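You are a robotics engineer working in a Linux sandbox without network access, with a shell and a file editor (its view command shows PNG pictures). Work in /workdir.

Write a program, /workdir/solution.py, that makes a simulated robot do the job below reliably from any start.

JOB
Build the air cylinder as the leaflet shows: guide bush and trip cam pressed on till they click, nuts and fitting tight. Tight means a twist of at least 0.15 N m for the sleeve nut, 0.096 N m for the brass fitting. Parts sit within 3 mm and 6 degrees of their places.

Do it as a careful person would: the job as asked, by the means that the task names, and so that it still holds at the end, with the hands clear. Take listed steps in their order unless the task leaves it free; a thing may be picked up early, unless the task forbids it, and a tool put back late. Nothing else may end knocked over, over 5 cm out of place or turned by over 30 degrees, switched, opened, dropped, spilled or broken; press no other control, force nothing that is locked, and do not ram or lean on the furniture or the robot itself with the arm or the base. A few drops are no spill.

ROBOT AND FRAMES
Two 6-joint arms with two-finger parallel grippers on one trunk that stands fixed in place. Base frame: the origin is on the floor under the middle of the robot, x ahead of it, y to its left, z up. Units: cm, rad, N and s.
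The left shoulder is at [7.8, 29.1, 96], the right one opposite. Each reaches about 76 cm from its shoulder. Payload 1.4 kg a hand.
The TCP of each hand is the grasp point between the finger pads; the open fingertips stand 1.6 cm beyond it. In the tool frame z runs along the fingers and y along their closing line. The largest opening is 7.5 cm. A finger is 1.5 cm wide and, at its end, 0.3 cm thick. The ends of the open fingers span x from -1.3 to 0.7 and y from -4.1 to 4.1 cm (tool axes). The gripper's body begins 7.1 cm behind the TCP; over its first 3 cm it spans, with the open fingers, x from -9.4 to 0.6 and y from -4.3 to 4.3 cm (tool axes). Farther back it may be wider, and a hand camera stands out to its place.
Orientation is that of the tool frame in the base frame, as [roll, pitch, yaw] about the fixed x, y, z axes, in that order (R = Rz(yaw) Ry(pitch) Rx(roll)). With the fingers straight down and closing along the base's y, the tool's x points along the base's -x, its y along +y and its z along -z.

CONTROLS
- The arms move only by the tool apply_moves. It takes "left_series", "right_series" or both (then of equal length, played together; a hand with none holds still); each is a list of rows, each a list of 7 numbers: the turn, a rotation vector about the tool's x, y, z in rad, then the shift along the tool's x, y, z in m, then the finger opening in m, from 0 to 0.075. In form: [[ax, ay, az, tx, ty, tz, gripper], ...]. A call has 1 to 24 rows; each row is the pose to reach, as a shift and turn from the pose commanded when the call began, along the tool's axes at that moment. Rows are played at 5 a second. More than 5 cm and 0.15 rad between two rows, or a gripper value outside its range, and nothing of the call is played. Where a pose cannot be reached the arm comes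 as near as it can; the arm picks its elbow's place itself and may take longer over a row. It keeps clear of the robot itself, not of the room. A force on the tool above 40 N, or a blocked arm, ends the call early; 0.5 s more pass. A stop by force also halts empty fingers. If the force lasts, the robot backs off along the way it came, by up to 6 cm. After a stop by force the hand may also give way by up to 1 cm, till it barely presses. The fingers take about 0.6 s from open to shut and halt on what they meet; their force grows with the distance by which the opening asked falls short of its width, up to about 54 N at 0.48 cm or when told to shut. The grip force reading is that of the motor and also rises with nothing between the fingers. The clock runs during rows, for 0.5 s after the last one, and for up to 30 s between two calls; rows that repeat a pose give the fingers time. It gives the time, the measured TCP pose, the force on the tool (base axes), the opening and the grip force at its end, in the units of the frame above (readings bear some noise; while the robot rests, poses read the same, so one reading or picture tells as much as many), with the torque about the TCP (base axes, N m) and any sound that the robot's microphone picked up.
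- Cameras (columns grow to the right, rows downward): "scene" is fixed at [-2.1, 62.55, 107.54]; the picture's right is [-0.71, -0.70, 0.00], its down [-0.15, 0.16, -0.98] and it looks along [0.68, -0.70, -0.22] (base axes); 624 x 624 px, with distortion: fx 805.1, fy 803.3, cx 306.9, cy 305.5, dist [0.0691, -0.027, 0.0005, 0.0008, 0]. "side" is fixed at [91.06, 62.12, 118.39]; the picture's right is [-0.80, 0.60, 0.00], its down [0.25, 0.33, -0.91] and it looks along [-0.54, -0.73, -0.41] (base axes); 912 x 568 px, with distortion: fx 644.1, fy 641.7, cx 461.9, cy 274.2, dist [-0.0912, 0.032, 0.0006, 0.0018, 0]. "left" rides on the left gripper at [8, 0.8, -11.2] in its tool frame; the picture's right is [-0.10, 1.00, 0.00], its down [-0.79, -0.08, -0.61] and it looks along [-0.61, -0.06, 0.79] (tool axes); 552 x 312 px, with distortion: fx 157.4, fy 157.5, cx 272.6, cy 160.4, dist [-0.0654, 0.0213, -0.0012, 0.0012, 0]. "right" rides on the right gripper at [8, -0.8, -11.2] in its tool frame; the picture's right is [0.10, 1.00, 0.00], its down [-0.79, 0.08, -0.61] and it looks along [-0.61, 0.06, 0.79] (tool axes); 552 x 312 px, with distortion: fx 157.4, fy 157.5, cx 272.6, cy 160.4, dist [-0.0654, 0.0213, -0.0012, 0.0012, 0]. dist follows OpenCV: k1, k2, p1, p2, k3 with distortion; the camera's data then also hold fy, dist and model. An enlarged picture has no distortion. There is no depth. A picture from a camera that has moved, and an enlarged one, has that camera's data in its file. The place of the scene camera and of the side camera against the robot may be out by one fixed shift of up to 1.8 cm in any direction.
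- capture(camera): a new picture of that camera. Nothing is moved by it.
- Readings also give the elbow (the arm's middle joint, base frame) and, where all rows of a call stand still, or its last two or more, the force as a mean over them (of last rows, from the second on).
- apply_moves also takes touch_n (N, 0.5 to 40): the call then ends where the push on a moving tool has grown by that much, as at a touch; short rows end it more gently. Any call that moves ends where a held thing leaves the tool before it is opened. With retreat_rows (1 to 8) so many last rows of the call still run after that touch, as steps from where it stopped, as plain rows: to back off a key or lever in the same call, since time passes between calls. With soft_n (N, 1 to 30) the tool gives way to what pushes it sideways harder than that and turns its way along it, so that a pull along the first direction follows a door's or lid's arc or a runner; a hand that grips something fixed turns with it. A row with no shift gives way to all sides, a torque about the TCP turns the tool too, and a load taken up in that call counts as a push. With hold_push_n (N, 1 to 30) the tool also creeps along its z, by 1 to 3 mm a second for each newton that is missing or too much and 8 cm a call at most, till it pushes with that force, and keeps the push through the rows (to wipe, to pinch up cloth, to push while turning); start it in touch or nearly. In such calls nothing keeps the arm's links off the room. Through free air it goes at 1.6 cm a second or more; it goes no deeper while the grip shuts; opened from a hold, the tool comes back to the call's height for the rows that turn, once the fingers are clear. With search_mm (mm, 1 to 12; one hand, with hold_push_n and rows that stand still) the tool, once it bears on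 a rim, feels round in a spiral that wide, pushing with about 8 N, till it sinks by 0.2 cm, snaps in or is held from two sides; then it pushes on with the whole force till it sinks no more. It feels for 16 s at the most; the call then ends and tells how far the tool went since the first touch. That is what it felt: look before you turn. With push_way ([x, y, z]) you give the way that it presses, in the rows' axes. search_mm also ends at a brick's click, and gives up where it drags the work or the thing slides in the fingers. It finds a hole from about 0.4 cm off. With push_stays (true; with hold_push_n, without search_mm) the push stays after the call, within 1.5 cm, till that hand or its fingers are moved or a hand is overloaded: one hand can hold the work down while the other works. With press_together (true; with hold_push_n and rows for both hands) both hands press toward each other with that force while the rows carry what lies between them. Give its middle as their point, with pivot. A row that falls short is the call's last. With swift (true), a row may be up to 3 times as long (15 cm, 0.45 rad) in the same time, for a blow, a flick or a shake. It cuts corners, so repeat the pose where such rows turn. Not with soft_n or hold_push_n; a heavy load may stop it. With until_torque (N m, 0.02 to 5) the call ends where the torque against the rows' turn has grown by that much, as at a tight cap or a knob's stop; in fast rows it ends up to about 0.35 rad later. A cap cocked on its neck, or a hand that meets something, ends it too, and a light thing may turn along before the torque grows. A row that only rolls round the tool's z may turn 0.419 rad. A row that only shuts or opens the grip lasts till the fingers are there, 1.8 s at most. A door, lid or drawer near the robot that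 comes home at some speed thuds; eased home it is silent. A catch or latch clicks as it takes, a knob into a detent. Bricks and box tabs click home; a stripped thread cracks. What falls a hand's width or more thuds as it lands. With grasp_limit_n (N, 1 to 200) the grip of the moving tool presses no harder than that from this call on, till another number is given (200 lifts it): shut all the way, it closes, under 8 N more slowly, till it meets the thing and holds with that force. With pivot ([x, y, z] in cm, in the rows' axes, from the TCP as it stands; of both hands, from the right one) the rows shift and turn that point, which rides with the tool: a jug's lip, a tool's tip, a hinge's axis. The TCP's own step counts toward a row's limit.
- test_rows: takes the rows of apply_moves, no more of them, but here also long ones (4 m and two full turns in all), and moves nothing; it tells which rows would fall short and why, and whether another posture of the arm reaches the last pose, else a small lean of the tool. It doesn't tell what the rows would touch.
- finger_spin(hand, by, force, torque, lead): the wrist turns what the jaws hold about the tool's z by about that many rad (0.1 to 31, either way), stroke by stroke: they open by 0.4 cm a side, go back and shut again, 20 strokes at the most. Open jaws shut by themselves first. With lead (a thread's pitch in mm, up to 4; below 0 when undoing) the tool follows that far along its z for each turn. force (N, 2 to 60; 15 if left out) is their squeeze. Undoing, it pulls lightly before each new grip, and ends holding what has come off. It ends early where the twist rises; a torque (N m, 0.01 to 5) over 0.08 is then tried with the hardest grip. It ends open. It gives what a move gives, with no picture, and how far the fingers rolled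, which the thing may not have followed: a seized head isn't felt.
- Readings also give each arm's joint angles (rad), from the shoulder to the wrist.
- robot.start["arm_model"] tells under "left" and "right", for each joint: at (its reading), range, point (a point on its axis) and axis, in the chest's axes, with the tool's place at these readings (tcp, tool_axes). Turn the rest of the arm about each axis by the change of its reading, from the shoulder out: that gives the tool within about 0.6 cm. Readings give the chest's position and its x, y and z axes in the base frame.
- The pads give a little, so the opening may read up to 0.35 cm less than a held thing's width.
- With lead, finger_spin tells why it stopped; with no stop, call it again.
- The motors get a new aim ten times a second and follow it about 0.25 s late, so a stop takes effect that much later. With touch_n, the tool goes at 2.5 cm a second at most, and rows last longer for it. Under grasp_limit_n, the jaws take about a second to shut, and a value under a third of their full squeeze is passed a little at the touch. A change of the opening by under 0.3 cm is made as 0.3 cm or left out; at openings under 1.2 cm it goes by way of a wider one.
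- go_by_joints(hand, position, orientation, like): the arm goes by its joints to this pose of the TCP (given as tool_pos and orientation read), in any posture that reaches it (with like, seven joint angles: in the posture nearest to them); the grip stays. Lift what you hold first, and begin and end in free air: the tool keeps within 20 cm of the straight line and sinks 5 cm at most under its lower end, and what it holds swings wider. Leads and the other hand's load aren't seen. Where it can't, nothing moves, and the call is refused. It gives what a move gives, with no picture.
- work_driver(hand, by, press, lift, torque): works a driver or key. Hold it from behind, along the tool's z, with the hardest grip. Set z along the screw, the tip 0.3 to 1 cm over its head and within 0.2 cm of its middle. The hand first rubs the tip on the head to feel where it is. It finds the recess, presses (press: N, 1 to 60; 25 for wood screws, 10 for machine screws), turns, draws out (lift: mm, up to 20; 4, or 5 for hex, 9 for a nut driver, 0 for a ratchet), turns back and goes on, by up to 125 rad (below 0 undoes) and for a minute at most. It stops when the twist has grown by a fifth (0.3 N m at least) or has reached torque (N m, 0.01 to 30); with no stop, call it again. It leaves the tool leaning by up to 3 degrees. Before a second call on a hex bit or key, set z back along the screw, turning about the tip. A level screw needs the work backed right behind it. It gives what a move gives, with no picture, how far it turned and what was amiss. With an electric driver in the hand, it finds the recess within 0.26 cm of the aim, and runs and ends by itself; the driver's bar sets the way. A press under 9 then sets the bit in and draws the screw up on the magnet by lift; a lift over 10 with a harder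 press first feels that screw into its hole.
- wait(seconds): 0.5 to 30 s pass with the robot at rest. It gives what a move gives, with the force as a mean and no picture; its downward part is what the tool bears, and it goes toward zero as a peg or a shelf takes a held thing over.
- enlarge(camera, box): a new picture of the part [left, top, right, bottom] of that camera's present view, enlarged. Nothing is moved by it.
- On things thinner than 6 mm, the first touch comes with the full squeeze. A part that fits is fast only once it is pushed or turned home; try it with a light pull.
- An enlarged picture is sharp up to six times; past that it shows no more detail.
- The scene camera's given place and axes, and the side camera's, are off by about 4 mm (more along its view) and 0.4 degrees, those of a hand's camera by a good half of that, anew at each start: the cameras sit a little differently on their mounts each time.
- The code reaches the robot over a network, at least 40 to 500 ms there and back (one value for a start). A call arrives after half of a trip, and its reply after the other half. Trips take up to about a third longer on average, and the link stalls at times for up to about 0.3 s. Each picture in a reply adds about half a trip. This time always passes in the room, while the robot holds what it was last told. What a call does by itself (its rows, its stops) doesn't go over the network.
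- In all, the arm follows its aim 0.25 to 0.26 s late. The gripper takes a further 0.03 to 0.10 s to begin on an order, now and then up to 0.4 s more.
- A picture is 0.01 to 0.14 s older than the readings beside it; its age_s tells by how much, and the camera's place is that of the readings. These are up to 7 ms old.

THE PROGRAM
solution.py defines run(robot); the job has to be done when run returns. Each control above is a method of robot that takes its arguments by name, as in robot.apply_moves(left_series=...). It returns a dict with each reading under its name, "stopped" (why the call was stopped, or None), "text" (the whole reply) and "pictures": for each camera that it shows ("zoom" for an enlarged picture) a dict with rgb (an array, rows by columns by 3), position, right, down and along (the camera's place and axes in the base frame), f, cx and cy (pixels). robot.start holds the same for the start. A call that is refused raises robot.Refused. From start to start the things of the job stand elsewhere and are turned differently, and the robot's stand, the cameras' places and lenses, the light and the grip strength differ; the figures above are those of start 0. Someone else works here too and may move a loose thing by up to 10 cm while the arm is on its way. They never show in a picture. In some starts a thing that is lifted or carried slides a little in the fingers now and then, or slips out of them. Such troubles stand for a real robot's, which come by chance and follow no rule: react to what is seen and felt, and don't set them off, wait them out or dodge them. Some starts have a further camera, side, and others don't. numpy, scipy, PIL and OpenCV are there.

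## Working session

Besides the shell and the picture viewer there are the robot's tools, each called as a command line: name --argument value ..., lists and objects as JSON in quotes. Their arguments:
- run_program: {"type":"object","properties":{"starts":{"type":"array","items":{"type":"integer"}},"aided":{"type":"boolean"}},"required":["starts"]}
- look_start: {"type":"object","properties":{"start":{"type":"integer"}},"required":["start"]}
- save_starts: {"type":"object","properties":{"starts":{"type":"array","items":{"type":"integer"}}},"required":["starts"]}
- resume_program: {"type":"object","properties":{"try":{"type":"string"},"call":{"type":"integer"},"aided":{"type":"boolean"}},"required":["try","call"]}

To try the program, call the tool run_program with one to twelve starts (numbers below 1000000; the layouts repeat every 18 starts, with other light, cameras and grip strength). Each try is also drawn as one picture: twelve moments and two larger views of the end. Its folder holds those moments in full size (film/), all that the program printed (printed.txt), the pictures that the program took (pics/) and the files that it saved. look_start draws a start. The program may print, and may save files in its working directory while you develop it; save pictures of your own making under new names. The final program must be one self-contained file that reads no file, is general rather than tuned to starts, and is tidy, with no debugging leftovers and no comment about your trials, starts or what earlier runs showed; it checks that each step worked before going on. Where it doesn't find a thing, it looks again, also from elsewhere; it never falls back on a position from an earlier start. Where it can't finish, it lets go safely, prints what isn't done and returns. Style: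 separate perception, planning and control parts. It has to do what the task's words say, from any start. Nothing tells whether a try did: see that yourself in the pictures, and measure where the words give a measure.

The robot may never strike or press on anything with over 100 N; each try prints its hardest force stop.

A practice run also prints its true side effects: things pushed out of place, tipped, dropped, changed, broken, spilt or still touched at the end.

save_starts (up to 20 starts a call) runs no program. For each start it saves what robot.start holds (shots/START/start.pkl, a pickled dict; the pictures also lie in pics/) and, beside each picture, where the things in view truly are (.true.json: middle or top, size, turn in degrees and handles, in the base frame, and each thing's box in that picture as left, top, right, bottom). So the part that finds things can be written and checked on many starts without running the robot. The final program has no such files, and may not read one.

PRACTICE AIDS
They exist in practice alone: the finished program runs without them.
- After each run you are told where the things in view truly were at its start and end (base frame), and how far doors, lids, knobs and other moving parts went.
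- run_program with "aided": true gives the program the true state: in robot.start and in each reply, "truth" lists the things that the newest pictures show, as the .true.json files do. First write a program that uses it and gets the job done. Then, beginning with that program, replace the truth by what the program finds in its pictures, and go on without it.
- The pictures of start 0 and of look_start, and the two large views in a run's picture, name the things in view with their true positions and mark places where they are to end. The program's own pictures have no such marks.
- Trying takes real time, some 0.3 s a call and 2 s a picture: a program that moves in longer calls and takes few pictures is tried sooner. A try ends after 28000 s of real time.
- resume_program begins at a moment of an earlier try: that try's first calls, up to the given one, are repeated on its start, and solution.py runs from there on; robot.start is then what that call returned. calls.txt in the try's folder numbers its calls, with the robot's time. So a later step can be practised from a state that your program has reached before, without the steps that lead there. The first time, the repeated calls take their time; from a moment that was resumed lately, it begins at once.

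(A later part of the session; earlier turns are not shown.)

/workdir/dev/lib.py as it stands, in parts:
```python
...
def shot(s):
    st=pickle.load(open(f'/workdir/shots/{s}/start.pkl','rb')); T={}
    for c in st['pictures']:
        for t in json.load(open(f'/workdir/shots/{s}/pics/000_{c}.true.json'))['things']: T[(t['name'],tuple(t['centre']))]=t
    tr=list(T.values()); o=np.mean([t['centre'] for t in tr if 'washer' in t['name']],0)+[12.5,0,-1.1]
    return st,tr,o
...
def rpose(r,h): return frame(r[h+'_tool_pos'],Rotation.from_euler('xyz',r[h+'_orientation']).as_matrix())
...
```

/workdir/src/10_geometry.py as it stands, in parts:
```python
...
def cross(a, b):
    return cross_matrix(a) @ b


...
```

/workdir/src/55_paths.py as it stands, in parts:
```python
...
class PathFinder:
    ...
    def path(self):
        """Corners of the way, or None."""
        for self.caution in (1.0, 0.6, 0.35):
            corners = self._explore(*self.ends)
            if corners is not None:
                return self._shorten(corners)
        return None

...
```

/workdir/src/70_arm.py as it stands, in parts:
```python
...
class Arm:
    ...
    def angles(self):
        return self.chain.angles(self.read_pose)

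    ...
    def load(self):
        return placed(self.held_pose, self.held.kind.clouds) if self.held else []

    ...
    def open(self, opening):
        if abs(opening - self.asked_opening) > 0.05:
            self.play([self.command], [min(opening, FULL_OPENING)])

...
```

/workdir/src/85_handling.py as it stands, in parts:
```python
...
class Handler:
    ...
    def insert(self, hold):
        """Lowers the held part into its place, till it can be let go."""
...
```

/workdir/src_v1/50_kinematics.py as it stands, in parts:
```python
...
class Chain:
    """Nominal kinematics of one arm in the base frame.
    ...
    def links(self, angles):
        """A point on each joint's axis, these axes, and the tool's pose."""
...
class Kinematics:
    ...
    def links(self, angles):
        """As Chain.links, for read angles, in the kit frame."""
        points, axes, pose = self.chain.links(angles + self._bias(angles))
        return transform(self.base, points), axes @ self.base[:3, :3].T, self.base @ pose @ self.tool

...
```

View /tmp/a.png

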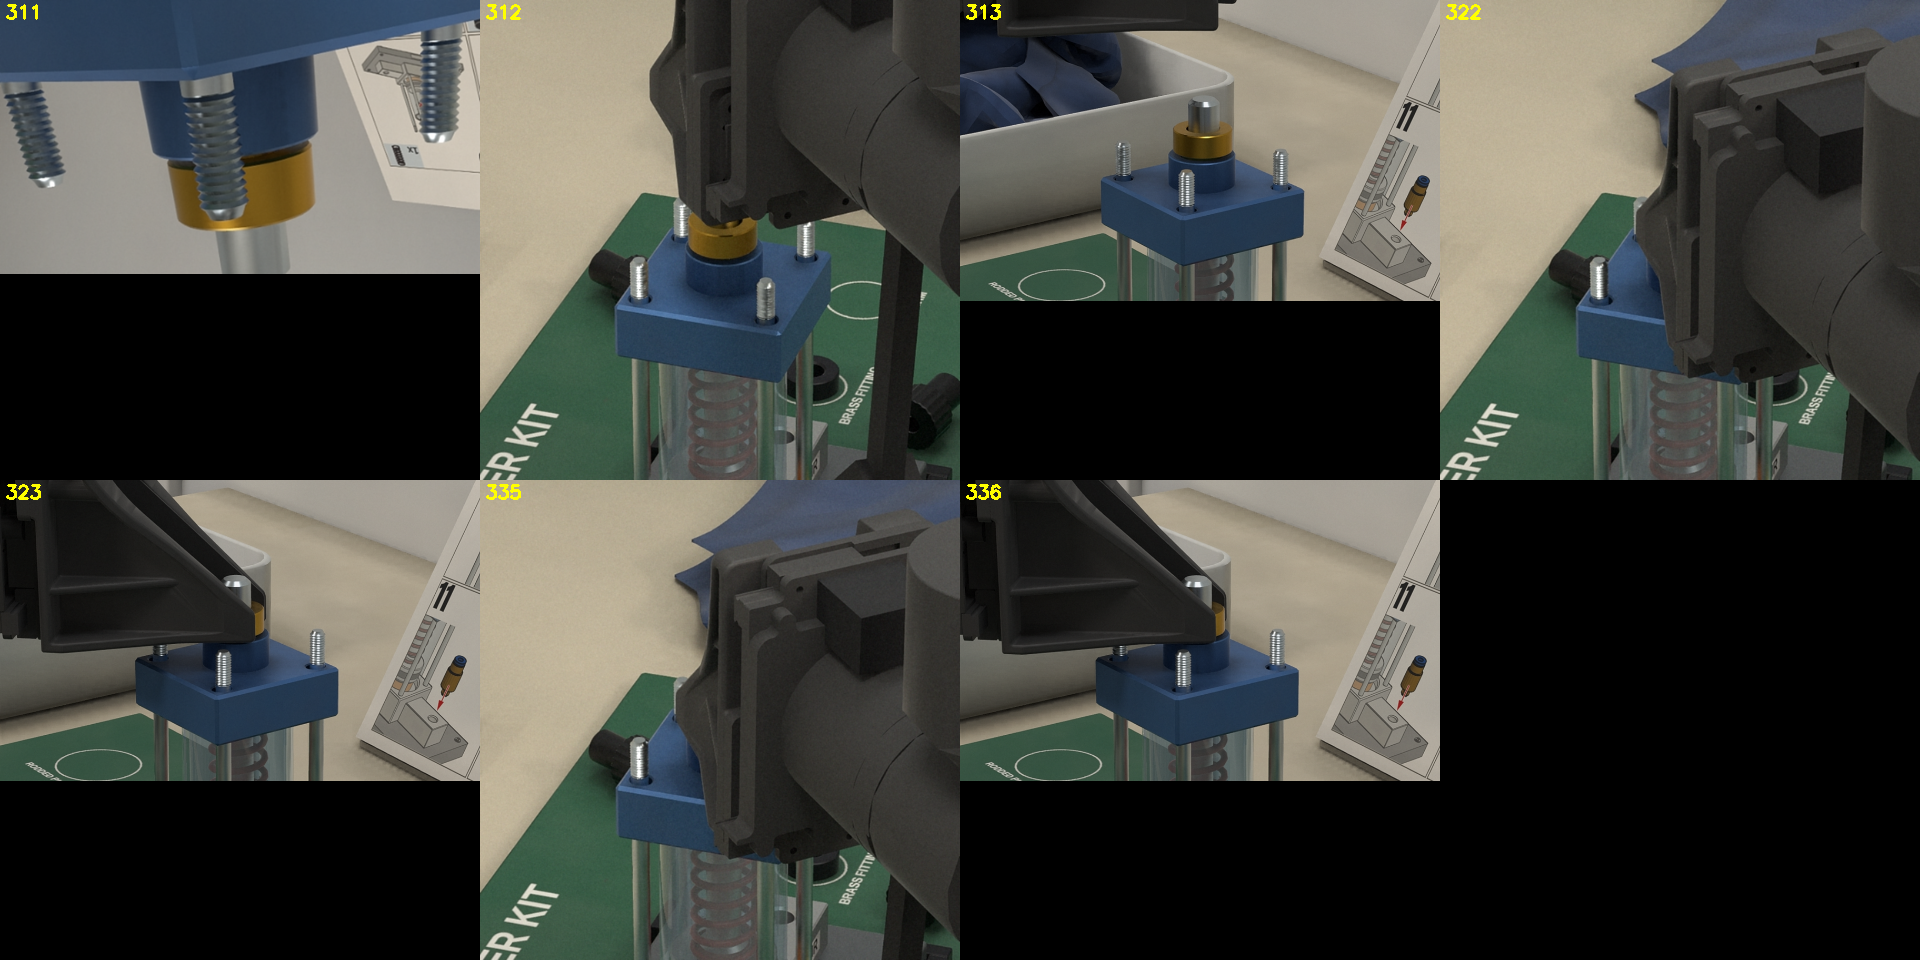

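```bash
cd /workdir; cat src/60_grasps.py; for r in 020_start0 020_start10 020_start6 020_start5; do grep -h "pressed" runs/$r/log.txt | head -5 | sed 's/  */ /g' | cut -c1-170; done
```

```text
# =============================================================================================
# Planning: grips, and the way of a part from where it lies to its place
# =============================================================================================

PAD = Hull(np.array([(x, y, z) for z, back, front, _, _ in FINGER_SECTIONS[:2] for x in (back, front) for y in (-9, 9)]))
PAD_POINTS = ((-0.05, 0, 1.15), (-0.35, 0, 0.7))
FINGER_CORNERS = np.array([(x, side * outer, z) for z, back, front, _, outer in FINGER_SECTIONS
                           for x in (back, front) for side in (-1, 1)])
PALM_CORNERS = Hull(np.vstack([hull.corners for shape in (PALM, camera_arm_shape(0.8), camera_arm_shape(-0.8))
                               for hull in shape.hulls])).corners


def grips_across(kind, low, high, width):
    """Poses of the tool that grip a part across its axis between two heights, each with its cost."""
    line, needed = np.outer(np.linspace(low, high, 60), Z_AXIS), min(high - low, 1.2)
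    levels = [level for index, level in enumerate(np.arange(high + 0.25, low - 0.3, -0.25))
              if min(high - level, level - low) < 0.8 or index % 5 == 0]
    part = Obstacles([(kind.shape, np.eye(4))])
    for lean, level, pad in itertools.product(kind.leans, levels, PAD_POINTS):
        axes = tool_axes(0, lean)
        pose = frame(Z_AXIS * level - axes @ pad, axes)
        contact = (PAD.distance(transform(inverse(pose), line)) < -0.08).mean() * (high - low)
        if (contact > min(0.5, 0.7 * needed) and part.clearance(placed(pose, [ArmBody.PALM_CLOUD]), 0.6) > 0.5
                and part.clearance(ArmBody.finger_clouds(pose, width + 0.7), 0.2) > 0.1):
            yield pose, 1.5 * max(0, 1 - contact / needed) + 0.15 * (pad[2] > 1)


@functools.cache
def grips_of(kind, makeshift=False):
    """Poses of the tool in a part's frame, up to a spin about its axis, and how poorly each holds it.

    The makeshift ones take a part by its knob, or else askew.
    """
    grips = list(grips_across(kind, *kind.band, kind.width))
    if FLAT in kind.rests and kind.height < FULL_OPENING - 1.2:
        ends = [rotation(X_AXIS * side * np.pi / 2) for side in (-1, 1)]
        grips += [(frame(-axes @ pad, axes), 1.0) for axes in ends for pad in PAD_POINTS]
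    if makeshift and kind.knob:
        grips += [(frame(axes=rotation(Z_AXIS * spin)) @ pose, cost + 2)
                  for pose, cost in grips_across(kind, *kind.knob) for spin in kind.SPINS[:6]]
    elif makeshift:
        grips += [(turned(pose, rotation(X_AXIS * skew), Z_AXIS * pad_level(pose)), cost + 2 + 5 * abs(skew))
                  for pose, cost in grips for skew in (-0.4, -0.2, 0.2, 0.4)]
    return tuple(map(np.array, zip(*grips)))


def pad_level(grips):
    return grips[..., 2, 3] + grips[..., 2, :3] @ PAD_POINTS[1]


def grip_width(kind, grips):
    """How wide a part is between the fingers, for one or many poses of the tool in its frame."""
    across = np.where(pad_level(grips) > kind.knob[0] + 0.7, kind.knob[2], kind.width) if kind.knob else kind.width
    return np.where(np.abs(grips[..., 2, 1]) > 0.7, kind.height, across)


def levelled(kind, pose):
    """The same pose of a round part, spun so that its y axis is level."""
    if not kind.round:
        return pose
    axis = pose[:3, 2]
    tilt, azimuth = np.arccos(np.clip(axis[2], -1, 1)), np.arctan2(axis[1], axis[0])
    return frame(pose[:3, 3], rotation(Z_AXIS * azimuth) @ rotation(Y_AXIS * tilt))


class Hold:
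    """How an arm holds a part at a station: the tool's pose, the opening with which the hand comes and
    goes, and how far it rises straight up from there."""

    def __init__(self, station, arm, tool, opening, rise, cost):
        self.station, self.arm, self.tool = station, arm, tool
        self.opening, self.rise, self.cost = opening, rise, cost
        self.width = station.width_for(tool)

    @property
    def top(self):
        return shifted(self.tool, Z_AXIS * self.rise)


def dislike(arm, tools):
    """The cost of tool poses that are much like those in which an arm has failed before."""
    costs = np.zeros(tools.shape[:-2])
    for pose in arm.shunned:
        near = np.linalg.norm(tools[..., :3, 3] - pose[:3, 3], axis=-1) < 3
        costs += near * 4 * np.maximum((tools[..., :3, :3] * pose[:3, :3]).sum((-1, -2)) - 2.6, 0)
    return costs


def is_free(arm, tool, opening, room, gap, leeway=0.06):
    """Whether an arm reaches a pose of the tool and keeps a gap to the room there."""
    angles = arm.kinematics.rough_angles(tool)
    return (arm.kinematics.leeway(angles) > leeway
            and room.clearance(arm.body.clouds(angles, opening, pose=tool), gap + 0.1, gap) > gap)


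class Station:
    """A pose in which a part is taken up or let go, with the holds that the arms have on it there.

    place is the Place that the pose leads to, if any.
    """

    FLOOR_GAP, LEAST_GAP, FREE_GAP = 0.17, 0.12, 1.5

    def __init__(self, kind, pose, arms, room, grips, least_rise=2.5, cost=0.0, place=None):
        self.kind, self.pose, self.arms, self.room = kind, pose, arms, room
        self.least_rise, self.place, self.part = least_rise, place, Obstacles([(kind.shape, pose)])
        spins = np.array([frame(axes=rotation(Z_AXIS * spin)) for spin in kind.spins])
        self.tools, self.holds = pose @ spins[None] @ grips[:, None], {}
        self.guesses = np.full((len(arms), *self.tools.shape[:2]), np.inf)
        free = self.tools[..., 2, 2] < 0.3
        tools, halves = self.tools[free], (grip_width(kind, grips)[:, None] * free)[free, None, None] / 2 + 0.5
        fingers = FINGER_CORNERS + halves * np.sign(FINGER_CORNERS) * Y_AXIS
        gaps = []
        for corners, gap in ((fingers, self.FLOOR_GAP), (PALM_CORNERS, 0.7)):
            corners = tools[:, None, :3, 3] + corners @ tools[:, :3, :3].transpose(0, 2, 1)
            gaps.append((corners[..., 2] - floor_under(corners)).min(1) - gap)
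        free[free] = np.minimum(*gaps) > 0
        tools = self.tools[free]
        for guesses, arm in zip(self.guesses, arms):
            leeway = np.min([arm.kinematics.leeway(arm.kinematics.rough_angles(frame(Z_AXIS * rise) @ tools))
                             for rise in (0, least_rise + 0.5)], 0)
            guesses[free] = cost + leeway_cost(leeway - 0.02) + 0.3 * (1 + tools[:, 2, 2]) + dislike(arm, tools)
        self.costs = self.guesses.min(2)

    def hold(self, arm_index, grip):
        """The best hold of one arm with one grip, or None. costs is exact for it from then on."""
        if (arm_index, grip) not in self.holds:
            guesses, best = self.guesses[arm_index, grip], None
            for spin in np.argsort(guesses):
                if guesses[spin] >= (best.cost - 0.1 if best else np.inf):
                    break
                hold = self.examine(self.arms[arm_index], self.tools[grip, spin], guesses[spin])
                best = hold if hold and (not best or hold.cost < best.cost) else best
            self.holds[arm_index, grip], self.costs[arm_index, grip] = best, best.cost if best else np.inf
        return self.holds[arm_index, grip]

    def width_for(self, tool):
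        return float(grip_width(self.kind, inverse(self.pose) @ tool))

    def examine(self, arm, tool, cost):
        width = self.width_for(tool)
        gap = self.room.clearance(arm.body.hand_clouds(tool, width), 0.7, self.LEAST_GAP)
        for play, penalty in ((0.7, 0), (0.35, 0.4)) if gap > self.LEAST_GAP else ():
            opening = min(width + 2 * play, FULL_OPENING)
            way = self.way_up(arm, tool, opening)
            if way:
                rise, least, last = way
                return Hold(self, arm, tool, opening, rise,
                            cost + penalty + 2.5 * (0.7 - min(gap, least)) + 1.5 * max(0, self.FREE_GAP - last))
        return None

    def way_up(self, arm, tool, opening):
        """How far the hand rises till it is free, the least gap on the way and the gap at its end; or None."""
        least, way = 0.7, None
        for rise in sorted({0, 1.2, 2.5, *(self.least_rise + np.array([0, 1.5, 3, 5, 7.5, 10, 13]))}):
            pose = shifted(tool, Z_AXIS * rise)
            angles = arm.kinematics.rough_angles(pose)
            if arm.kinematics.leeway(angles) < 0.06:
                break
            clouds = arm.body.clouds(angles, opening, pose=pose)
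            gap, past_part = (body.clearance(clouds, self.FREE_GAP + 0.1, self.LEAST_GAP) for body in (self.room, self.part))
            if min(gap, past_part) < self.LEAST_GAP:
                break
            least = min(least, gap)
            if rise >= self.least_rise:
                load = placed(shifted(self.pose, Z_AXIS * rise), self.kind.clouds)
                last = min(gap, past_part + 0.4, self.room.clearance(load, self.FREE_GAP))
                way = (rise, least, last) if not way or last > way[2] + 0.1 else way
                if last >= self.FREE_GAP:
                    break
        return way


def cheapest_holds(stations, grip_costs):
    """The cheapest holds with one arm and one grip at all of the stations, and their cost."""
    best = np.inf, None
    while True:
        totals = sum(station.costs for station in stations) + grip_costs
        choice = np.unravel_index(totals.argmin(), totals.shape)
        if totals[choice] >= best[0] - 0.15:
            return best
        if all(station.hold(*choice) for station in stations[::-1]):
            holds = [station.hold(*choice) for station in stations]
            best = min(best, (sum(hold.cost for hold in holds) + grip_costs[choice[1]], holds), key=lambda pair: pair[0])


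class Carriage:
    """Plans how a part gets to its place, if need be by setting it down and taking it anew."""

    REGRIP_COST, GRAZE = 3.0, 0.22

    def __init__(self, place, arms, bodies):
        self.place, self.kind, self.arms, self.room = place, place.kind, arms, Obstacles(bodies)

    def goals(self, arms, grips):
        drops = [drop for drop in (0, 0.3, 0.6, 0.9, 1.5, 2.2, 2.9, 3.6) if drop <= self.place.drop]
        return [Station(self.kind, shifted(self.place.rest, Z_AXIS * drop), arms, self.room, grips,
                        max(2.5, self.place.depth + 1.5 - drop), 0.8 * drop, self.place) for drop in drops]

    def free_spots(self, count):
        """Places on the mat, well apart, with the most room round them."""
        spots = grid(np.arange(MAT_X[0] + 4, MAT_X[1] - 3, 1.5), np.arange(MAT_Y[0] + 4, MAT_Y[1] - 3, 1.5))
        columns = [cloud([spot + Z_AXIS * z for z in (0.6, 4, 8)]) for spot in spots]
        room, chosen = np.array([self.room.clearance([(column, 0)], 7.0) for column in columns]), []
        while len(chosen) < count and room.max() > min(self.kind.radius, 4.0) + 1.2:
            chosen.append(spots[room.argmax()])
            room[np.linalg.norm(spots - chosen[-1], axis=1) < 9] = 0
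        return chosen

    def rests(self, arms, grips):
        stations = []
        for spot, rest in itertools.product(self.free_spots(6), self.kind.rests):
            lying = 0 < rest < np.pi
            for azimuth in self.kind.SPINS[::2] if lying else [0] if self.kind.round else self.kind.SPINS[:6:2]:
                pose = frame(spot, rotation(Z_AXIS * azimuth) @ rotation(Y_AXIS * rest))
                pose = shifted(pose, -Z_AXIS * height_over_floor(self.kind, pose))
                corners = transform(pose, self.kind.corners)
                footing = np.linalg.norm(corners[corners[:, 2] < 0.05] - spot, axis=1).max()
                if not floor_under(corners).any() and self.room.clearance(placed(pose, self.kind.clouds), 1.1) > 1:
                    cost = 0.1 if lying else max(0.0, 0.3 * self.kind.height / footing - 0.7)
                    lift = Z_AXIS * self.GRAZE * (self.kind is WASHER)
                    stations.append(Station(self.kind, shifted(pose, lift), arms, self.room, grips, cost=cost))
        if self.kind is RING:
            stations.append(Station(RING, RING.standing(0, PORT[1] + 0.2, PORT_TOP), arms, self.room, grips))
        return stations

    def first_move(self, pose):
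        """The holds with which to take the part from a pose and to set it down, or None.

        Where there is no other way, the first is planned as if the part lay a little higher, so that
        the fingertips will graze what it lies on; and at last makeshift grips are tried.
        """
        flips = [np.eye(4), FLIP][:1 + self.kind.reversible]
        for lift, makeshift in ((0, False), (self.GRAZE, False), (self.GRAZE, True)):
            grips, grip_costs = grips_of(self.kind, makeshift)
            goals = self.goals(self.arms, grips)
            starts = [Station(self.kind, shifted(levelled(self.kind, pose @ flip), Z_AXIS * lift), self.arms,
                              self.room, grips) for flip in flips]
            cost, holds = self.search(starts, [], goals, grip_costs)
            if cost > self.REGRIP_COST + 1.5:
                cost, holds = self.search(starts, self.rests(self.arms, grips), goals, grip_costs)
            if holds:
                note("PLAN", self.kind.name, "%.1f" % cost, *map(describe, holds))
                return holds
        return None

    def spills(self, arms, grips):
        """Stations from which a held part is let fall a little way onto the mat, however it sits in the fingers."""
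        stations = []
        for spot, azimuth, tilt in itertools.product(self.free_spots(3), (-0.8, 0, 0.8), (0.2, 0.6)):
            pose = frame(spot, tool_axes(azimuth, tilt) @ grips[0, :3, :3].T)
            lift = max(0.3 - height_over_floor(self.kind, pose), 2.2 - (pose @ grips[0])[2, 3])
            stations.append(Station(self.kind, shifted(pose, Z_AXIS * lift), arms, self.room, grips))
        return stations

    def from_hand(self, arm, to_place):
        """The hold with which to set down what an arm holds: in its place if it may be, else on the mat; or None."""
        grips = inverse(arm.held_pose)[None]
        for stations in (self.goals, self.rests, self.spills)[not to_place:]:
            holds = list(filter(None, (station.hold(0, 0) for station in stations([arm], grips))))
            if holds:
                note("FROM HAND", self.kind.name, stations.__name__, describe(min(holds, key=lambda hold: hold.cost)))
                return min(holds, key=lambda hold: hold.cost)
        return None

    def search(self, starts, rests, goals, grip_costs):
        """Shortest way through the stations; a step is examined only once it lies on the best way."""
        stations, steps = starts + rests + goals, {}
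        first_rest, first_goal = len(starts), len(starts + rests)
        lengths = np.full((len(stations),) * 2, np.inf)
        while True:
            costs = np.array([station.costs for station in stations])
            for a in range(first_rest if steps else first_goal):
                lengths[a, first_rest:] = (costs[a] + costs[first_rest:] + grip_costs).min((1, 2))
            lengths[:first_goal, first_goal:] = (costs[:first_goal, None] + costs[first_goal:] + grip_costs).min((2, 3))
            for step, (cost, _) in steps.items():
                lengths[step] = cost
            totals, before, _ = dijkstra(lengths + self.REGRIP_COST, indices=range(first_rest),
                                         return_predecessors=True, min_only=True)
            way = [first_goal + int(totals[first_goal:].argmin())]
            if totals[way[0]] > 4 * self.REGRIP_COST + 15:
                return np.inf, None
            while before[way[0]] >= 0:
                way.insert(0, before[way[0]])
            unknown = [step for step in zip(way, way[1:]) if step not in steps]
            if not unknown:
                trace_way(self, [steps[step][1] for step in zip(way, way[1:])])
                return totals[way[-1]] - self.REGRIP_COST, steps[way[0], way[1]][1]
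            a, b = unknown[0] if unknown[0][0] < first_rest else unknown[-1]
            steps[a, b] = cheapest_holds([stations[a], stations[b]], grip_costs)
1391 852 #489 pressed 16 z -0.09 F [-8.5, 7.3, 6.0] 0 | true [ 0.1 -0. 14.5] yaw -174.0 tilt 2 
1402 856 #491 pressed 22 z -0.16 F [-11.4, 8.7, 6.6] 0 | true [ 0.1 -0.1 14.5] yaw -175.0 tilt 3 
1418 860 #493 pressed 28 z -0.28 F [-9.0, 6.3, 6.5] 0 | true [ 0.1 -0.1 14.5] yaw -175.0 tilt 4 
1435 866 #495 pressed 34 z -0.50 F [-13.0, 8.8, 19.4] 0 | true [ 0.3 -0.1 14.6] yaw -175.0 tilt 3 
1476 896 #510 pressed 16 z -0.15 F [-9.4, -7.1, 5.1] 0 | true [ 0.1 -0. 14.5] yaw -160.0 tilt 3 
1330 720 #347 pressed 16 z -0.03 F [0.1, -1.3, 2.0] 0 | true [ 0. 0.1 14.5] yaw 170.0 tilt 0 
1342 724 #349 pressed 22 z -0.05 F [-1.3, -3.2, 3.6] 0 | true [ 0. 0.1 14.5] yaw 170.0 tilt 0 
1356 729 #351 pressed 28 z -0.67 F [0.9, -18.6, 26.0] 0 | true [ 0. 0.2 14.5] yaw 170.0 tilt 0 
1372 734 #353 pressed 34 z -0.80 F [0.5, -24.2, 27.5] 0 | true [ 0. 0.2 14.5] yaw 170.0 tilt 1 
1417 765 #367 pressed 16 z -0.11 F [-4.0, 1.5, 8.4] 0 | true [ 0.1 0.1 14.5] yaw 172.0 tilt 3 
 832 447 #283 pressed 16 z 0.02 F [-5.4, 4.7, 1.8] 0 | true [ 0.1 -0.1 14.5] yaw 52.0 tilt 2 
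 844 451 #285 pressed 22 z -0.26 F [-10.5, 10.5, 6.1] 0 | true [ 0.1 -0.1 14.5] yaw 51.0 tilt 3 
 881 483 #302 pressed 16 z -0.14 F [-1.7, -4.5, 8.0] 0 | true [ 0.1 0. 14.5] yaw 51.0 tilt 3 
 892 487 #304 pressed 22 z -0.25 F [-0.3, -7.3, 11.6] 0 | true [ 0.1 0.1 14.5] yaw 51.0 tilt 3 
 905 492 #306 pressed 28 z -0.38 F [-2.2, -9.8, 13.3] 0 | true [ 0.1 0.1 14.5] yaw 52.0 tilt 3 
 933 487 #293 pressed 16 z 0.02 F [-1.9, -1.6, 1.3] 0 | true [ 0. -0.1 14.5] yaw -63.0 tilt 0 
 943 490 #295 pressed 22 z 0.02 F [-2.4, 0.8, 3.6] 0 | true [ 0. -0.1 14.5] yaw -62.0 tilt 1 
 957 494 #297 pressed 28 z -0.12 F [-3.1, 3.6, 14.4] 0 | true [ 0. -0.1 14.5] yaw -62.0 tilt 2 
 971 498 #299 pressed 34 z -0.10 F [-5.4, 4.9, 15.5] 0 | true [ 0. -0.1 14.5] yaw -60.0 tilt 3 
1016 522 #313 pressed 16 z 0.03 F [0.9, -0.6, -0.5] 1 | true [ 0. 0. 14.4] yaw -60.0 tilt 0 
```

```bash
cd /workdir; cat src/50_kinematics.py src/55_paths.py src/75_eyes.py src/39_scene.py
```

```text
# =============================================================================================
# Planning: the arms' kinematics
# =============================================================================================

class Chain:
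    """Nominal kinematics of one arm in the base frame.

    Its six angles are azimuth, shoulder, elbow, wrist pitch, wrist yaw and roll; the last two are
    zero when the tool lies in the arm's plane with its x toward the robot.
    """

    def __init__(self, model, chest):
        foot, shoulder, _, elbow, wrist, on_yaw, on_roll = np.array(model["point"], float)
        at, axes = np.array(model["at"], float), np.array(model["axis"], float)
        radial = unit((shoulder - foot) * [1, 1, 0])
        self.base = chest + [foot[0], foot[1], shoulder[2]]
        self.offset = (shoulder - foot) @ radial
        self.upper, self.fore = norm(elbow - shoulder), norm(wrist - elbow)
        self.crank = at[1] + at[3] - np.arctan2((wrist - elbow) @ radial, (wrist - elbow)[2])
        hub = on_roll + axes[6] * ((on_yaw - on_roll) @ axes[6])
        self.neck = norm(hub - wrist)
        self.tcp = np.array(model["tool_axes"], float) @ (np.array(model["tcp"], float) - hub)
        limits = np.array(model["range"], float)[[0, 1, 3, 4, 5, 6]]
        limits[0] = sorted(limits[0] * np.sign(axes[0][2]))
        limits[4] -= limits[4].mean()
        limits[2, 0] = self.crank + 0.3
        self.low, self.high = limits.T

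    def links(self, angles):
        """A point on each joint's axis, these axes, and the tool's pose."""
        radial, lateral = heading(angles[0]), heading(angles[0] + np.pi / 2)
        leans = np.cumsum(angles[1:4]) - [0, self.crank, 0]
        ways = np.outer(np.sin(leans), radial) + np.outer(np.cos(leans), Z_AXIS)
        shoulder = self.base + self.offset * radial
        elbow, wrist, hub = shoulder + np.cumsum(ways * [[self.upper], [self.fore], [self.neck]], 0)
        inward = cross(lateral, ways[2])
        axes = np.array([inward, lateral, ways[2]]).T @ rotation(X_AXIS * angles[4]) @ rotation(Z_AXIS * angles[5])
        return (np.array([self.base, shoulder, elbow, wrist, hub, hub]),
                np.array([Z_AXIS, lateral, lateral, lateral, inward, axes[:, 2]]), frame(hub + axes @ self.tcp, axes))

    def pose(self, angles):
        return self.links(angles)[2]

    def angles(self, poses):
        """The angles for one or many tool poses, whatever the limits; beyond reach the elbow's is negative."""
        x, y, z = poses[..., :3, 0], poses[..., :3, 1], poses[..., :3, 2]
        hub = poses[..., :3, 3] - poses[..., :3, :3] @ self.tcp - self.base
        azimuth = np.arctan2(hub[..., 1], hub[..., 0])
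        cos, sin = np.cos(azimuth), np.sin(azimuth)
        pitch = np.arctan2(z[..., 0] * cos + z[..., 1] * sin, z[..., 2]) % (2 * np.pi)
        yaw = np.arcsin(np.clip(z[..., 0] * sin - z[..., 1] * cos, -1, 1))
        inward = np.stack([np.cos(pitch) * cos, np.cos(pitch) * sin, -np.sin(pitch)], -1)
        roll = np.arctan2(-(y * inward).sum(-1), (x * inward).sum(-1))
        out = np.hypot(hub[..., 0], hub[..., 1]) - self.offset - self.neck * np.sin(pitch)
        up = hub[..., 2] - self.neck * np.cos(pitch)
        cosine = (out * out + up * up - self.upper ** 2 - self.fore ** 2) / (2 * self.upper * self.fore)
        bend = np.arccos(np.clip(cosine, -1, 1))
        shoulder = np.arctan2(out, up) - np.arctan2(self.fore * np.sin(bend), self.upper + self.fore * np.cos(bend))
        elbow = bend + self.crank
        return np.stack([azimuth, shoulder, np.where(cosine < 1, elbow, -cosine), pitch - shoulder - elbow, yaw, roll], -1)

    def leeway(self, angles):
        """How far the angles are from their limits."""
        return np.minimum(angles - self.low, self.high - angles).min(-1)


class Kinematics:
    """Where an arm's tool truly is in the kit frame, learnt from what the hand's camera sees.

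    The errors are: an offset and a sag under the hand's weight for each joint, a shift and turn of
    the arm's base, and a shift and turn of the tool. What the last sighting leaves unexplained is
    kept as a local correction that fades with the distance from that posture.
    """

    SPREADS = np.r_[0.02, 0.02, 0.02, 0.07, 0.05, 0.04, 0, 2e-4, 2e-4, 1e-3, 1e-3, 1e-3,
                    2.5, 2.5, 1.5, 0.006, 0.012, 0.012, 0.1, 0.1, 0.1, 0.003, 0.003, 0.003]
    SLACK = np.diag(np.r_[[0.05] * 3, [0.002] * 3] ** 2)
    HAND_CENTRE, FADE = (-3.5, 0, -12), 0.6

    def __init__(self, chain, kit_origin):
        self.chain, self.kit_origin = chain, kit_origin
        self.errors, self.covariance = np.zeros(24), np.diag(self.SPREADS ** 2)
        self.sightings = []
        self.local_angles, self.local_error = np.zeros(6), np.zeros(6)
        self._apply_errors()

    def _apply_errors(self):
        base = self.chain.base
        self.base = moved(frame(base - self.kit_origin), self.errors[12:18]) @ frame(-base)
        self.tool = moved(np.eye(4), self.errors[18:])

    def _levers(self, angles):
        points, axes, pose = self.chain.links(angles)
        arms = transform(pose, self.HAND_CENTRE) - points
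        return axes[:, 1] * arms[:, 0] - axes[:, 0] * arms[:, 1]

    def _bias(self, angles):
        return self.errors[:6] + self.errors[6:12] * self._levers(angles)

    def _local(self, angles):
        return self.local_error * np.exp(-np.sum((angles - self.local_angles) ** 2) / self.FADE ** 2)

    def links(self, angles):
        """As Chain.links, for read angles, in the kit frame."""
        points, axes, pose = self.chain.links(angles + self._bias(angles))
        return transform(self.base, points), axes @ self.base[:3, :3].T, self.base @ pose @ self.tool

    def pose(self, angles):
        return moved(self.links(angles)[2], self._local(angles))

    def rough_angles(self, poses):
        return self.chain.angles(inverse(self.base) @ poses @ inverse(self.tool)) - self.errors[:6]

    def angles(self, pose):
        """The angles to be read when the tool is truly at a pose."""
        angles = self.rough_angles(pose)
        for _ in range(2):
            angles = self.rough_angles(moved(pose, -self._local(angles))) + self.errors[:6] - self._bias(angles)
        return angles

    def leeway(self, angles):
        return np.minimum(self.chain.leeway(angles), self.chain.leeway(angles + self.errors[:6]) + 0.02)

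    def _jacobian(self, angles):
        points, axes, pose = self.links(angles)
        joints = np.c_[np.cross(axes, pose[:3, 3] - points), axes].T
        base = np.eye(6)
        base[:3, 3:] = -cross_matrix(pose[:3, 3] - points[0])
        return pose, np.c_[joints, joints * self._levers(angles), base, np.kron(np.eye(2), pose[:3, :3])]

    def uncertainty(self, angles):
        jacobian = self._jacobian(angles)[1]
        return jacobian @ self.covariance @ jacobian.T + self.SLACK

    def learn(self, angles, pose, covariance):
        """Takes in that the tool was seen at a pose while the joints read these angles."""
        others = [seen for seen in self.sightings if np.abs(seen[0] - angles).max() > 0.08]
        self.sightings = others[-50:] + [(angles, pose, np.linalg.inv(covariance + self.SLACK))]
        for _ in range(3 if len(self.sightings) < 4 else 1):
            information, pull = np.eye(24), -self.errors / np.maximum(self.SPREADS, 1e-9)
            for seen_angles, seen_pose, weight in self.sightings:
                expected, jacobian = self._jacobian(seen_angles)
                jacobian, miss = jacobian * self.SPREADS, difference(seen_pose, expected)
                weight = weight / max(1.0, np.sqrt(miss @ weight @ miss / 50)) if len(self.sightings) > 5 else weight
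                information += jacobian.T @ weight @ jacobian
                pull += jacobian.T @ weight @ miss
            self.errors = self.errors + self.SPREADS * np.linalg.solve(information, pull)
            self.covariance = np.linalg.inv(information) * np.outer(self.SPREADS, self.SPREADS)
            self._apply_errors()
        self.local_angles, self.local_error = angles, difference(pose, self.links(angles)[2])


def tool_axes(azimuth, tilt):
    """Tool orientation with a level closing line, whose fingers lean by tilt from straight down toward azimuth."""
    return rotation(Z_AXIS * azimuth) @ rotation(Y_AXIS * (np.pi - tilt))


# =============================================================================================
# Planning: clearance and paths
# =============================================================================================

class Obstacles:
    """Bodies, given as (shape, pose), that a moving arm has to keep clear of."""

    def __init__(self, bodies):
        self.planes, boxes = [], []
        for shape, pose in bodies:
            for hull in shape.hulls:
                normals, corners = hull.normals @ pose[:3, :3].T, transform(pose, hull.corners)
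                self.planes.append(np.c_[normals, hull.offsets - normals @ pose[:3, 3]].astype(np.float32))
                boxes.append((corners.min(0), corners.max(0)))
        self.low, self.high = np.array(boxes).transpose(1, 0, 2)

    def clearance(self, clouds, enough=2.0, hopeless=0.0):
        """The least gap to clouds of balls, each given as (4 x n centres, radius), up to enough."""
        for centres, radius in clouds:
            gaps = np.maximum(self.low - centres[:3].max(1), centres[:3].min(1) - self.high).max(1) - radius
            for index in np.argsort(gaps):
                if gaps[index] >= enough or enough < hopeless:
                    break
                enough = min(enough, float((self.planes[index] @ centres).max(0).min()) - radius)
        return enough


class ArmBody:
    """The room that one arm takes up."""

    FINGER_CLOUDS = {side: [(cloud([p for p in finger.skin(0.3) if p[2] > -2.4]), 0.0),
                            (cloud([p for p in finger.skin(0.75) if p[2] < -2.2]), 0.2)]
                     for side, finger in FINGERS.items()}
    PALM_CLOUD = (cloud([p for p in PALM.skin(0.75) if p[2] > -10.9]), 0.2)
    MOTOR_CLOUD = (cloud([(-4.4, 0, z) for z in (-11, -13, -15, -17)]), 3.1)

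    def __init__(self, kinematics, camera_offset):
        self.kinematics, self.camera_arm = kinematics, camera_arm_shape(camera_offset)
        self.palm_clouds = [self.PALM_CLOUD, (cloud(self.camera_arm.skin(0.75)), 0.35), self.MOTOR_CLOUD]

    @classmethod
    def finger_clouds(cls, pose, opening):
        fingers = [placed(pose @ frame((0, side * opening / 2, 0)), clouds)
                   for side, clouds in cls.FINGER_CLOUDS.items()]
        return list(itertools.chain(*zip(*fingers)))

    def hand_clouds(self, pose, opening):
        return self.finger_clouds(pose, opening) + placed(pose, self.palm_clouds)

    @staticmethod
    def limbs(points, axes):
        """Start, end and radius of the upper arm, the forearm, the neck and the wrist's motor."""
        return [(points[1], points[2], 4.2), (points[2], points[3], 3.6), (points[3], points[4] - 4 * axes[4], 3.6),
                (points[4] - 3 * axes[4], points[4] - 6.2 * axes[4], 3.6)]

    def clouds(self, angles, opening, load=(), pose=None):
        """The moving part of the arm; load holds clouds in the tool frame."""
        points, axes, rough_pose = self.kinematics.links(angles)
        pose = rough_pose if pose is None else pose
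        limbs = np.vstack([np.linspace(start, end, int(norm(end - start) / 3) + 2)
                           for start, end, _ in self.limbs(points, axes)[1:]])
        return [*self.hand_clouds(pose, opening), *placed(pose, load), (cloud(limbs), 3.8)]

    def hand_bodies(self, pose, opening):
        return [*finger_bodies(pose, opening), (PALM, pose), (self.camera_arm, pose)]

    def limb_bodies(self, angles):
        shape = Shape()
        for limb in self.limbs(*self.kinematics.links(angles)[:2]):
            shape.add_limb(*limb)
        return [(shape, np.eye(4))]


class PathFinder:
    """Finds a way through joint space that keeps well clear, but for where it starts and ends."""

    LEVERS, MARGIN = np.array([55, 55, 45, 26, 19, 14]), 2.5

    def __init__(self, clearance, low, high, start, goal):
        self.clearance, self.low, self.high, self.ends = clearance, low, high, np.array([start, goal])
        self.end_gaps = np.array([clearance(start), clearance(goal)])
        self.random, self.caution = np.random.default_rng(0), 1.0

    def length(self, a, b):
        return np.linalg.norm((b - a) * self.LEVERS, axis=-1)

    def margin(self, angles):
        least = np.minimum(self.end_gaps - 0.05, 0.8 * self.caution * self.end_gaps)
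        return min(self.caution * self.MARGIN, *(least + 0.08 * self.caution * self.length(self.ends, angles)))

    def reach(self, a, b):
        """The share of the straight way from a to b that is free."""
        length, done, share = self.length(a, b) + 1e-6, 0.0, 0.0
        while True:
            angles = a + (b - a) * share
            gap, margin = self.clearance(angles), self.margin(angles)
            if gap < margin:
                return done
            if share == 1:
                return 1.0
            done, share = share, min(1.0, share + max(0.6, gap - 0.6 * margin) / length)

    def path(self):
        """Corners of the way, or None."""
        for self.caution in (1.0, 0.6, 0.35):
            corners = self._explore(*self.ends)
            if corners is not None:
                return self._shorten(corners)
        return None

    def _explore(self, start, goal):
        if self.reach(start, goal) == 1:
            return [start, goal]
        trees = [[[start]], [[goal]]]
        for attempt in range(200):
            spread = min(0.25 + 0.01 * attempt, 1.0)
            aim = start + (goal - start) * self.random.uniform() + self.random.normal(size=6) * spread
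            aim, ends = np.clip(aim - [0, 0.25, 0, 0, 0, 0], self.low, self.high), [None, None]
            for index in (attempt % 2, 1 - attempt % 2):
                branch = trees[index][int(np.argmin(self.length(np.array([b[-1] for b in trees[index]]), aim)))]
                share = self.reach(branch[-1], aim)
                aim = branch[-1] + (aim - branch[-1]) * share
                ends[index] = branch + [aim]
                if share > 0:
                    trees[index].append(ends[index])
            if share == 1:
                return ends[0] + ends[1][-2::-1]
        return None

    def _shorten(self, corners):
        for _ in range(3):
            points = [corners[0]] + [p for a, b in zip(corners, corners[1:]) for p in ((a + b) / 2, b)]
            corners, index = [points[-1]], len(points) - 1
            while index > 0:
                index = next(i for i in range(index) if i == index - 1 or self.reach(points[i], points[index]) == 1)
                corners.append(points[index])
        return corners[::-1]


# =============================================================================================
# Control: taking pictures
# =============================================================================================

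def box_around(view, points):
    """The smallest sharp enlargement of a view that holds the points."""
    pixels = view.project(points)
    low, high = pixels.min(0), pixels.max(0)
    half = view.size * np.clip(((high - low) / view.size).max(), 1 / 6, 1) / 2
    middle = np.clip((low + high) / 2, half, view.size - half)
    return np.r_[middle - half, middle + half]


def tiles(view, points, zoom, most):
    """A few enlargements that together hold most of the points that a view shows."""
    pixels = view.project(points[~hidden_by(view.blockers, points, view.eye)])
    pixels, half = pixels[view.shows(pixels)], view.size / zoom / 2
    middles, boxes = np.clip(pixels, half, view.size - half), []
    while len(boxes) < most and len(pixels) > 0.04 * len(points):
        holds = (np.abs(pixels - middles[:, None]) < 0.94 * half).all(2)
        best = int(np.argmax(holds.sum(1)))
        boxes.append(np.r_[middles[best] - half, middles[best] + half])
        pixels = pixels[~holds[best]]
    return boxes


class Eyes:
    """Takes pictures and gives them as views posed in the kit frame."""

    GOOD_SHARE = 0.42

    def __init__(self, rig, scene):
        self.rig, self.scene, self.fixed = rig, scene, {}

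    def capture(self, camera):
        return self.rig.call("capture", camera=camera)["pictures"][camera]

    def enlarged_picture(self, camera, box):
        return self.rig.call("enlarge", camera=camera, box=[int(round(edge)) for edge in box])["pictures"]["zoom"]

    def enlarge(self, view, box):
        return View(view.camera, self.enlarged_picture(view.camera, box), view.pose, view.blockers)

    def robot_bodies(self):
        return [body for arm in self.rig.arms for body in arm.bodies()]

    def calibrate_mount(self, arm):
        """Finds how the hand's camera sits against the fingers."""
        layout, pictures, openings = View(arm.side, self.rig.robot.start["pictures"][arm.side], arm.mount), [], []
        for opening in (FULL_OPENING, 5.0, 2.0):
            arm.open(opening)
            half = arm.opening / 2 + 1.2
            box = box_around(layout, [(0, side * half, z) for side in (-1, 1) for z in (-2, 2.6)])
            pictures.append(self.enlarged_picture(arm.side, box))
            openings.append(arm.opening)
        arm.mount = fit_mount(pictures, openings, arm.mount).pose

    def find_pose(self, views, information, doubt, **bodies):
        """Fits the camera of views; where it may be far off, from several first guesses."""
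        guess = views[0].pose
        if doubt > 1.6:
            fits = []
            for shift in ((0, 0, 0), (2, 0, 0), (-2, 0, 0), (0, 2, 0), (0, -2, 0)):
                views[0].pose = shifted(guess, shift)
                aimed = aim_at_mat(views[0], 0.12) if bodies.get("carried") else views[0].pose
                fits.append(fit_camera(views[:1], aimed, information, narrowing(2.0, 0.15), **bodies))
                if sum(fit.share > max(0.55, fits[-1].share - 0.02) for fit in fits) > 1:
                    break
            guess, doubt = max(fits, key=lambda fit: fit.share).pose, 0.4
        return fit_camera(views, guess, information, narrowing(doubt, 0.07), **bodies)

    def from_hand(self, arm, choose_boxes):
        """Views of a hand's camera: the whole picture first, then the enlargements that
        choose_boxes(view) asks for. The arm's kinematics learn from them."""
        picture = self.capture(arm.side)
        angles, camera = arm.angles, arm.pose @ arm.mount
        own = finger_bodies(np.eye(4), arm.opening) + [(PALM, np.eye(4))]
        load = [(arm.held.kind.shape, arm.held_pose)] if arm.held else []
        others = self.rig.other(arm).bodies()
        wide = View(arm.side, picture, camera, others + [(shape, arm.pose @ place) for shape, place in own])
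        views = [wide] + [self.enlarge(wide, box) for box in choose_boxes(wide)]

        lever = np.eye(6)
        lever[:3, 3:] = -cross_matrix(camera[:3, 3] - arm.pose[:3, 3])
        covariance = lever @ arm.kinematics.uncertainty(angles) @ lever.T
        doubt = 2.5 * Fit(camera, covariance, 0, 0).spread_at(camera[:3, 3] * [1, 1, 0] + 10 * camera[:3, 2] * [1, 1, 0])
        wide.blockers = others
        fit = self.find_pose(views, np.linalg.inv(covariance), doubt, **self.scene.landmarks_and_occluders(),
                             carried=[(shape, inverse(arm.mount) @ place) for shape, place in own + load])
        note("hand", arm.side, "doubt %.2f share %.2f found %d" % (doubt, fit.share, fit.found), difference(fit.pose, camera))
        if fit.share > self.GOOD_SHARE and fit.found > 40:
            back = np.linalg.inv(lever)
            arm.kinematics.learn(angles, fit.pose @ inverse(arm.mount), back @ fit.covariance @ back.T)
        tool = arm.kinematics.pose(angles)
        for view in views:
            view.pose, view.blockers = tool @ arm.mount, others + [(shape, tool @ place) for shape, place in own]
        return views

    def overview(self, camera, kit_origin, area):
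        """A fixed camera's views of an area; none while its pose cannot be found from them."""
        picture, known = self.capture(camera), self.fixed.get(camera)
        given = shifted(camera_pose(picture), -kit_origin)
        wide = View(camera, picture, known.pose if known else given, self.robot_bodies())
        views = [wide] + [self.enlarge(wide, box) for box in tiles(wide, area, 2.2, 3)]
        if not known:
            fit = self.find_pose(views, stiffness(2.5, 0.01), 3.0)
            note("fixed", camera, "share %.2f found %d" % (fit.share, fit.found), difference(fit.pose, given))
            if fit.share < self.GOOD_SHARE or fit.found < 150:
                return []
            for view in views:
                view.pose = fit.pose
            self.fixed[camera] = wide
        return views

    def from_fixed(self, points):
        """Enlarged views of points from those fixed cameras that see some of them."""
        views, blockers = [], self.robot_bodies()
        for wide in self.fixed.values():
            wide.blockers = blockers
            if (wide.shows(wide.project(points)) & ~hidden_by(blockers, points, wide.eye)).mean() > 0.15:
                views.append(self.enlarge(wide, box_around(wide, points)))
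        return views

    def on(self, arm, points):
        """Views of points, from an arm's hand and from the fixed cameras."""
        def choose_boxes(wide):
            return [box_around(wide, points)] if wide.shows(wide.project(points)).any() else []

        return self.from_hand(arm, choose_boxes) + self.from_fixed(points)


# =============================================================================================
# Perception: what is known of the scene
# =============================================================================================

class Part:
    """One part of the kit. Its pose is None while it is held or lost, its place None while it is loose.

    An inspected pose was seen from close by, a doubted one was not borne out, and a fast part is pressed
    or screwed on. It is counted how often the part was dropped, not seen where it should be, searched
    for in vain and let go in its place.
    """

    def __init__(self, kind, pose=None):
        self.kind, self.pose, self.place = kind, pose, None
        self.inspected = self.doubted = self.fast = False
        self.losses = self.misses = self.vain_searches = self.insertions = 0


class Scene:
    """The things round the robot."""

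    SEARCH_ORDER = (RING, SPRING, CAP, CAM, FITTING, BUSH, NUT, BARREL, PISTON, WASHER)

    def __init__(self):
        self.room = [(FIXTURE, np.eye(4)), (SHIRTS, np.eye(4))]
        pegs = iter(WASHER_PEGS)
        self.parts = [Part(place.kind, WASHER.standing(*next(pegs), PEG_TOP) if place.kind is WASHER else None)
                      for place in PLACES]

    def loose(self):
        return [part for part in self.parts if part.place is None]

    def needs_search(self):
        return any(part.doubted or (part.pose is None and part.vain_searches < 2) for part in self.loose())

    def part_in(self, place):
        return next((part for part in self.parts if part.place is place), None)

    def bodies(self, *without):
        return self.room + [(part.kind.shape, part.pose) for part in self.parts
                            if part.pose is not None and part not in without]

    def landmarks_and_occluders(self):
        landmarks = [(part.kind.shape, part.pose) for part in self.parts if part.place and part.kind in (CAP, BARREL)]
        known = [FIXTURE, *(shape for shape, _ in landmarks)]
        return dict(landmarks=landmarks, occluders=[body for body in self.bodies() if body[0] not in known])

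    def guide_to(self, place):
        return next((part for part in self.parts if part.kind is place.guide), None)

    def guide_offset(self, place):
        """How far the top of the part that guides another one to a place is off the cylinder's axis."""
        guide = self.guide_to(place)
        if not guide:
            return np.zeros(3)
        top = transform(guide.pose, Z_AXIS * np.copysign(guide.kind.height / 2, guide.pose[2, 2]))
        return np.clip(top, -0.3, 0.3) * [1, 1, 0]

    def update(self, views):
        """Checks the loose parts against views of the whole table, and finds those that are lost or have moved."""
        def in_doubt(part):
            if part.doubted or part.pose is None:
                return True
            fit, merit = refit(part.kind, part.pose, views, self.bodies(part), 0.2, 0.08)
            note("check", part.kind.name, "merit %.2f n %d" % (merit, fit.expected), fit.pose[:3, 3])
            return merit < 0.5 and fit.expected > 40

        doubted = list(filter(in_doubt, self.loose()))
        finder = PartFinder(views, self.bodies(*doubted))
        for kind in sorted({part.kind for part in doubted}, key=self.SEARCH_ORDER.index):
            parts = [part for part in doubted if part.kind is kind]
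            poses = finder.find(kind, len(parts))
            if len(poses) < len(parts) and any(part.losses or part.insertions for part in parts):
                poses += PartFinder(views, finder.bodies, perched=True).find(kind, len(parts) - len(poses))
            poses += [part.pose for part in parts if part.pose is not None
                      and all(norm(part.pose[:3, 3] - pose[:3, 3]) > 1.5 for pose in poses)]
            for part, pose in zip(parts, itertools.chain(poses, itertools.repeat(None))):
                part.pose, part.inspected, part.doubted = pose, False, False
                part.vain_searches = part.vain_searches + 1 if pose is None else 0
```

```bash
cd /workdir; export OMP_NUM_THREADS=1; cat > /tmp/k.py <<'E'
import sys; sys.path.insert(0,'/workdir/dev')
from lib import *
st=shot(6)[0]
ch=Chain(st['arm_model']['left'],np.array(st['chest position'],float))
f=open('/workdir/runs/021_start6/replies.pkl','rb'); R=[]
while True:
    try: R.append(pickle.load(f))
    except EOFError: break
q0=None
for n,c,a,r,cmd in R:
    if c!='apply_moves' or n<280: continue
    q=ch.angles(rpose(r,'left')); q0=q if q0 is None else q0
    P,A,pose=ch.links(q); L=np.c_[np.cross(A,pose[:3,3]-P)/100,A]
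    tau=-L@np.r_[r['left_wrist_force'],r['left_torque']]
    print(n,'tau',tau.round(2),'dq',(q-q0).round(3), r['left_joint angles'] if n==280 else '')
E
python3 /tmp/k.py
```

```text
280 tau [-0.27  0.16  0.35  0.12  0.1  -0.03] dq [0. 0. 0. 0. 0. 0.] [0.555, 0.75, 0.0, 2.032, -1.243, 1.351, 0.087]
281 tau [-0.23  0.17 -0.3   0.04 -0.   -0.03] dq [ 0.003  0.001 -0.002 -0.004  0.001  0.001] 
282 tau [0.02 0.92 0.84 0.42 0.02 0.01] dq [ 0.002  0.002  0.003 -0.004  0.001  0.002] 
283 tau [0.13 2.38 1.91 1.01 0.03 0.01] dq [ 0.003  0.004  0.01  -0.015  0.001  0.004] 
284 tau [0.14 4.07 3.74 1.81 0.09 0.01] dq [ 0.003  0.006  0.014 -0.021  0.001  0.004] 
287 tau [ 0.95  4.45  3.36  1.92 -0.2   0.08] dq [ 0.004  0.008  0.008 -0.013 -0.     0.006] 
290 tau [-0.05  3.94  2.8   1.68  0.04  0.06] dq [ 0.001  0.008  0.007 -0.012  0.002  0.006] 
293 tau [ 0.3   5.02  4.12  2.2  -0.01  0.06] dq [ 0.001  0.009  0.014 -0.016 -0.001  0.003] 
294 tau [0.23 6.38 4.7  2.73 0.   0.04] dq [ 0.002  0.011  0.014 -0.014  0.002  0.003] 
295 tau [-0.63  7.5   5.49  3.25  0.27  0.  ] dq [ 0.001  0.012  0.015 -0.009 -0.     0.005] 
296 tau [ 0.01  8.22  5.6   3.55 -0.01  0.03] dq [ 0.     0.012  0.013 -0.004 -0.004  0.005] 
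297 tau [-0.11  8.45  6.12  3.66  0.11  0.07] dq [-0.     0.015  0.019 -0.013 -0.002  0.006] 
300 tau [-0.33  9.71  7.45  4.25  0.19  0.02] dq [ 0.     0.015  0.023 -0.016 -0.01   0.003] 
303 tau [-0.04 11.54  7.82  4.94 -0.01  0.1 ] dq [ 0.001  0.018  0.017 -0.007 -0.01   0.002] 
304 tau [ 0.   10.64  6.37  4.51 -0.12  0.1 ] dq [-0.001  0.017  0.016 -0.003 -0.014  0.002] 
305 tau [ 0.39  1.31  2.11  0.67  0.09 -0.02] dq [-0.001  0.019  0.025 -0.087 -0.018  0.003] 
306 tau [ 0.81 10.74 10.33  4.83  0.19  0.01] dq [-0.005  0.025  0.057 -0.095 -0.01   0.017] 
307 tau [ 0.92 10.79 10.56  4.85  0.16  0.02] dq [-0.006  0.025  0.057 -0.095 -0.013  0.017] 
308 tau [-0.23  2.08 -0.18  0.7  -0.17  0.03] dq [ 0.004 -0.003 -0.003  0.019  0.011  0.005] 
309 tau [-1.01  1.11  0.51  0.45  0.23 -0.04] dq [ 0.004  0.002 -0.004  0.059  0.011  0.004] 
310 tau [ 0.02 -0.66 -0.61 -0.29 -0.01  0.02] dq [ 0.003 -0.178 -0.053  0.373  0.014  0.006] 
```

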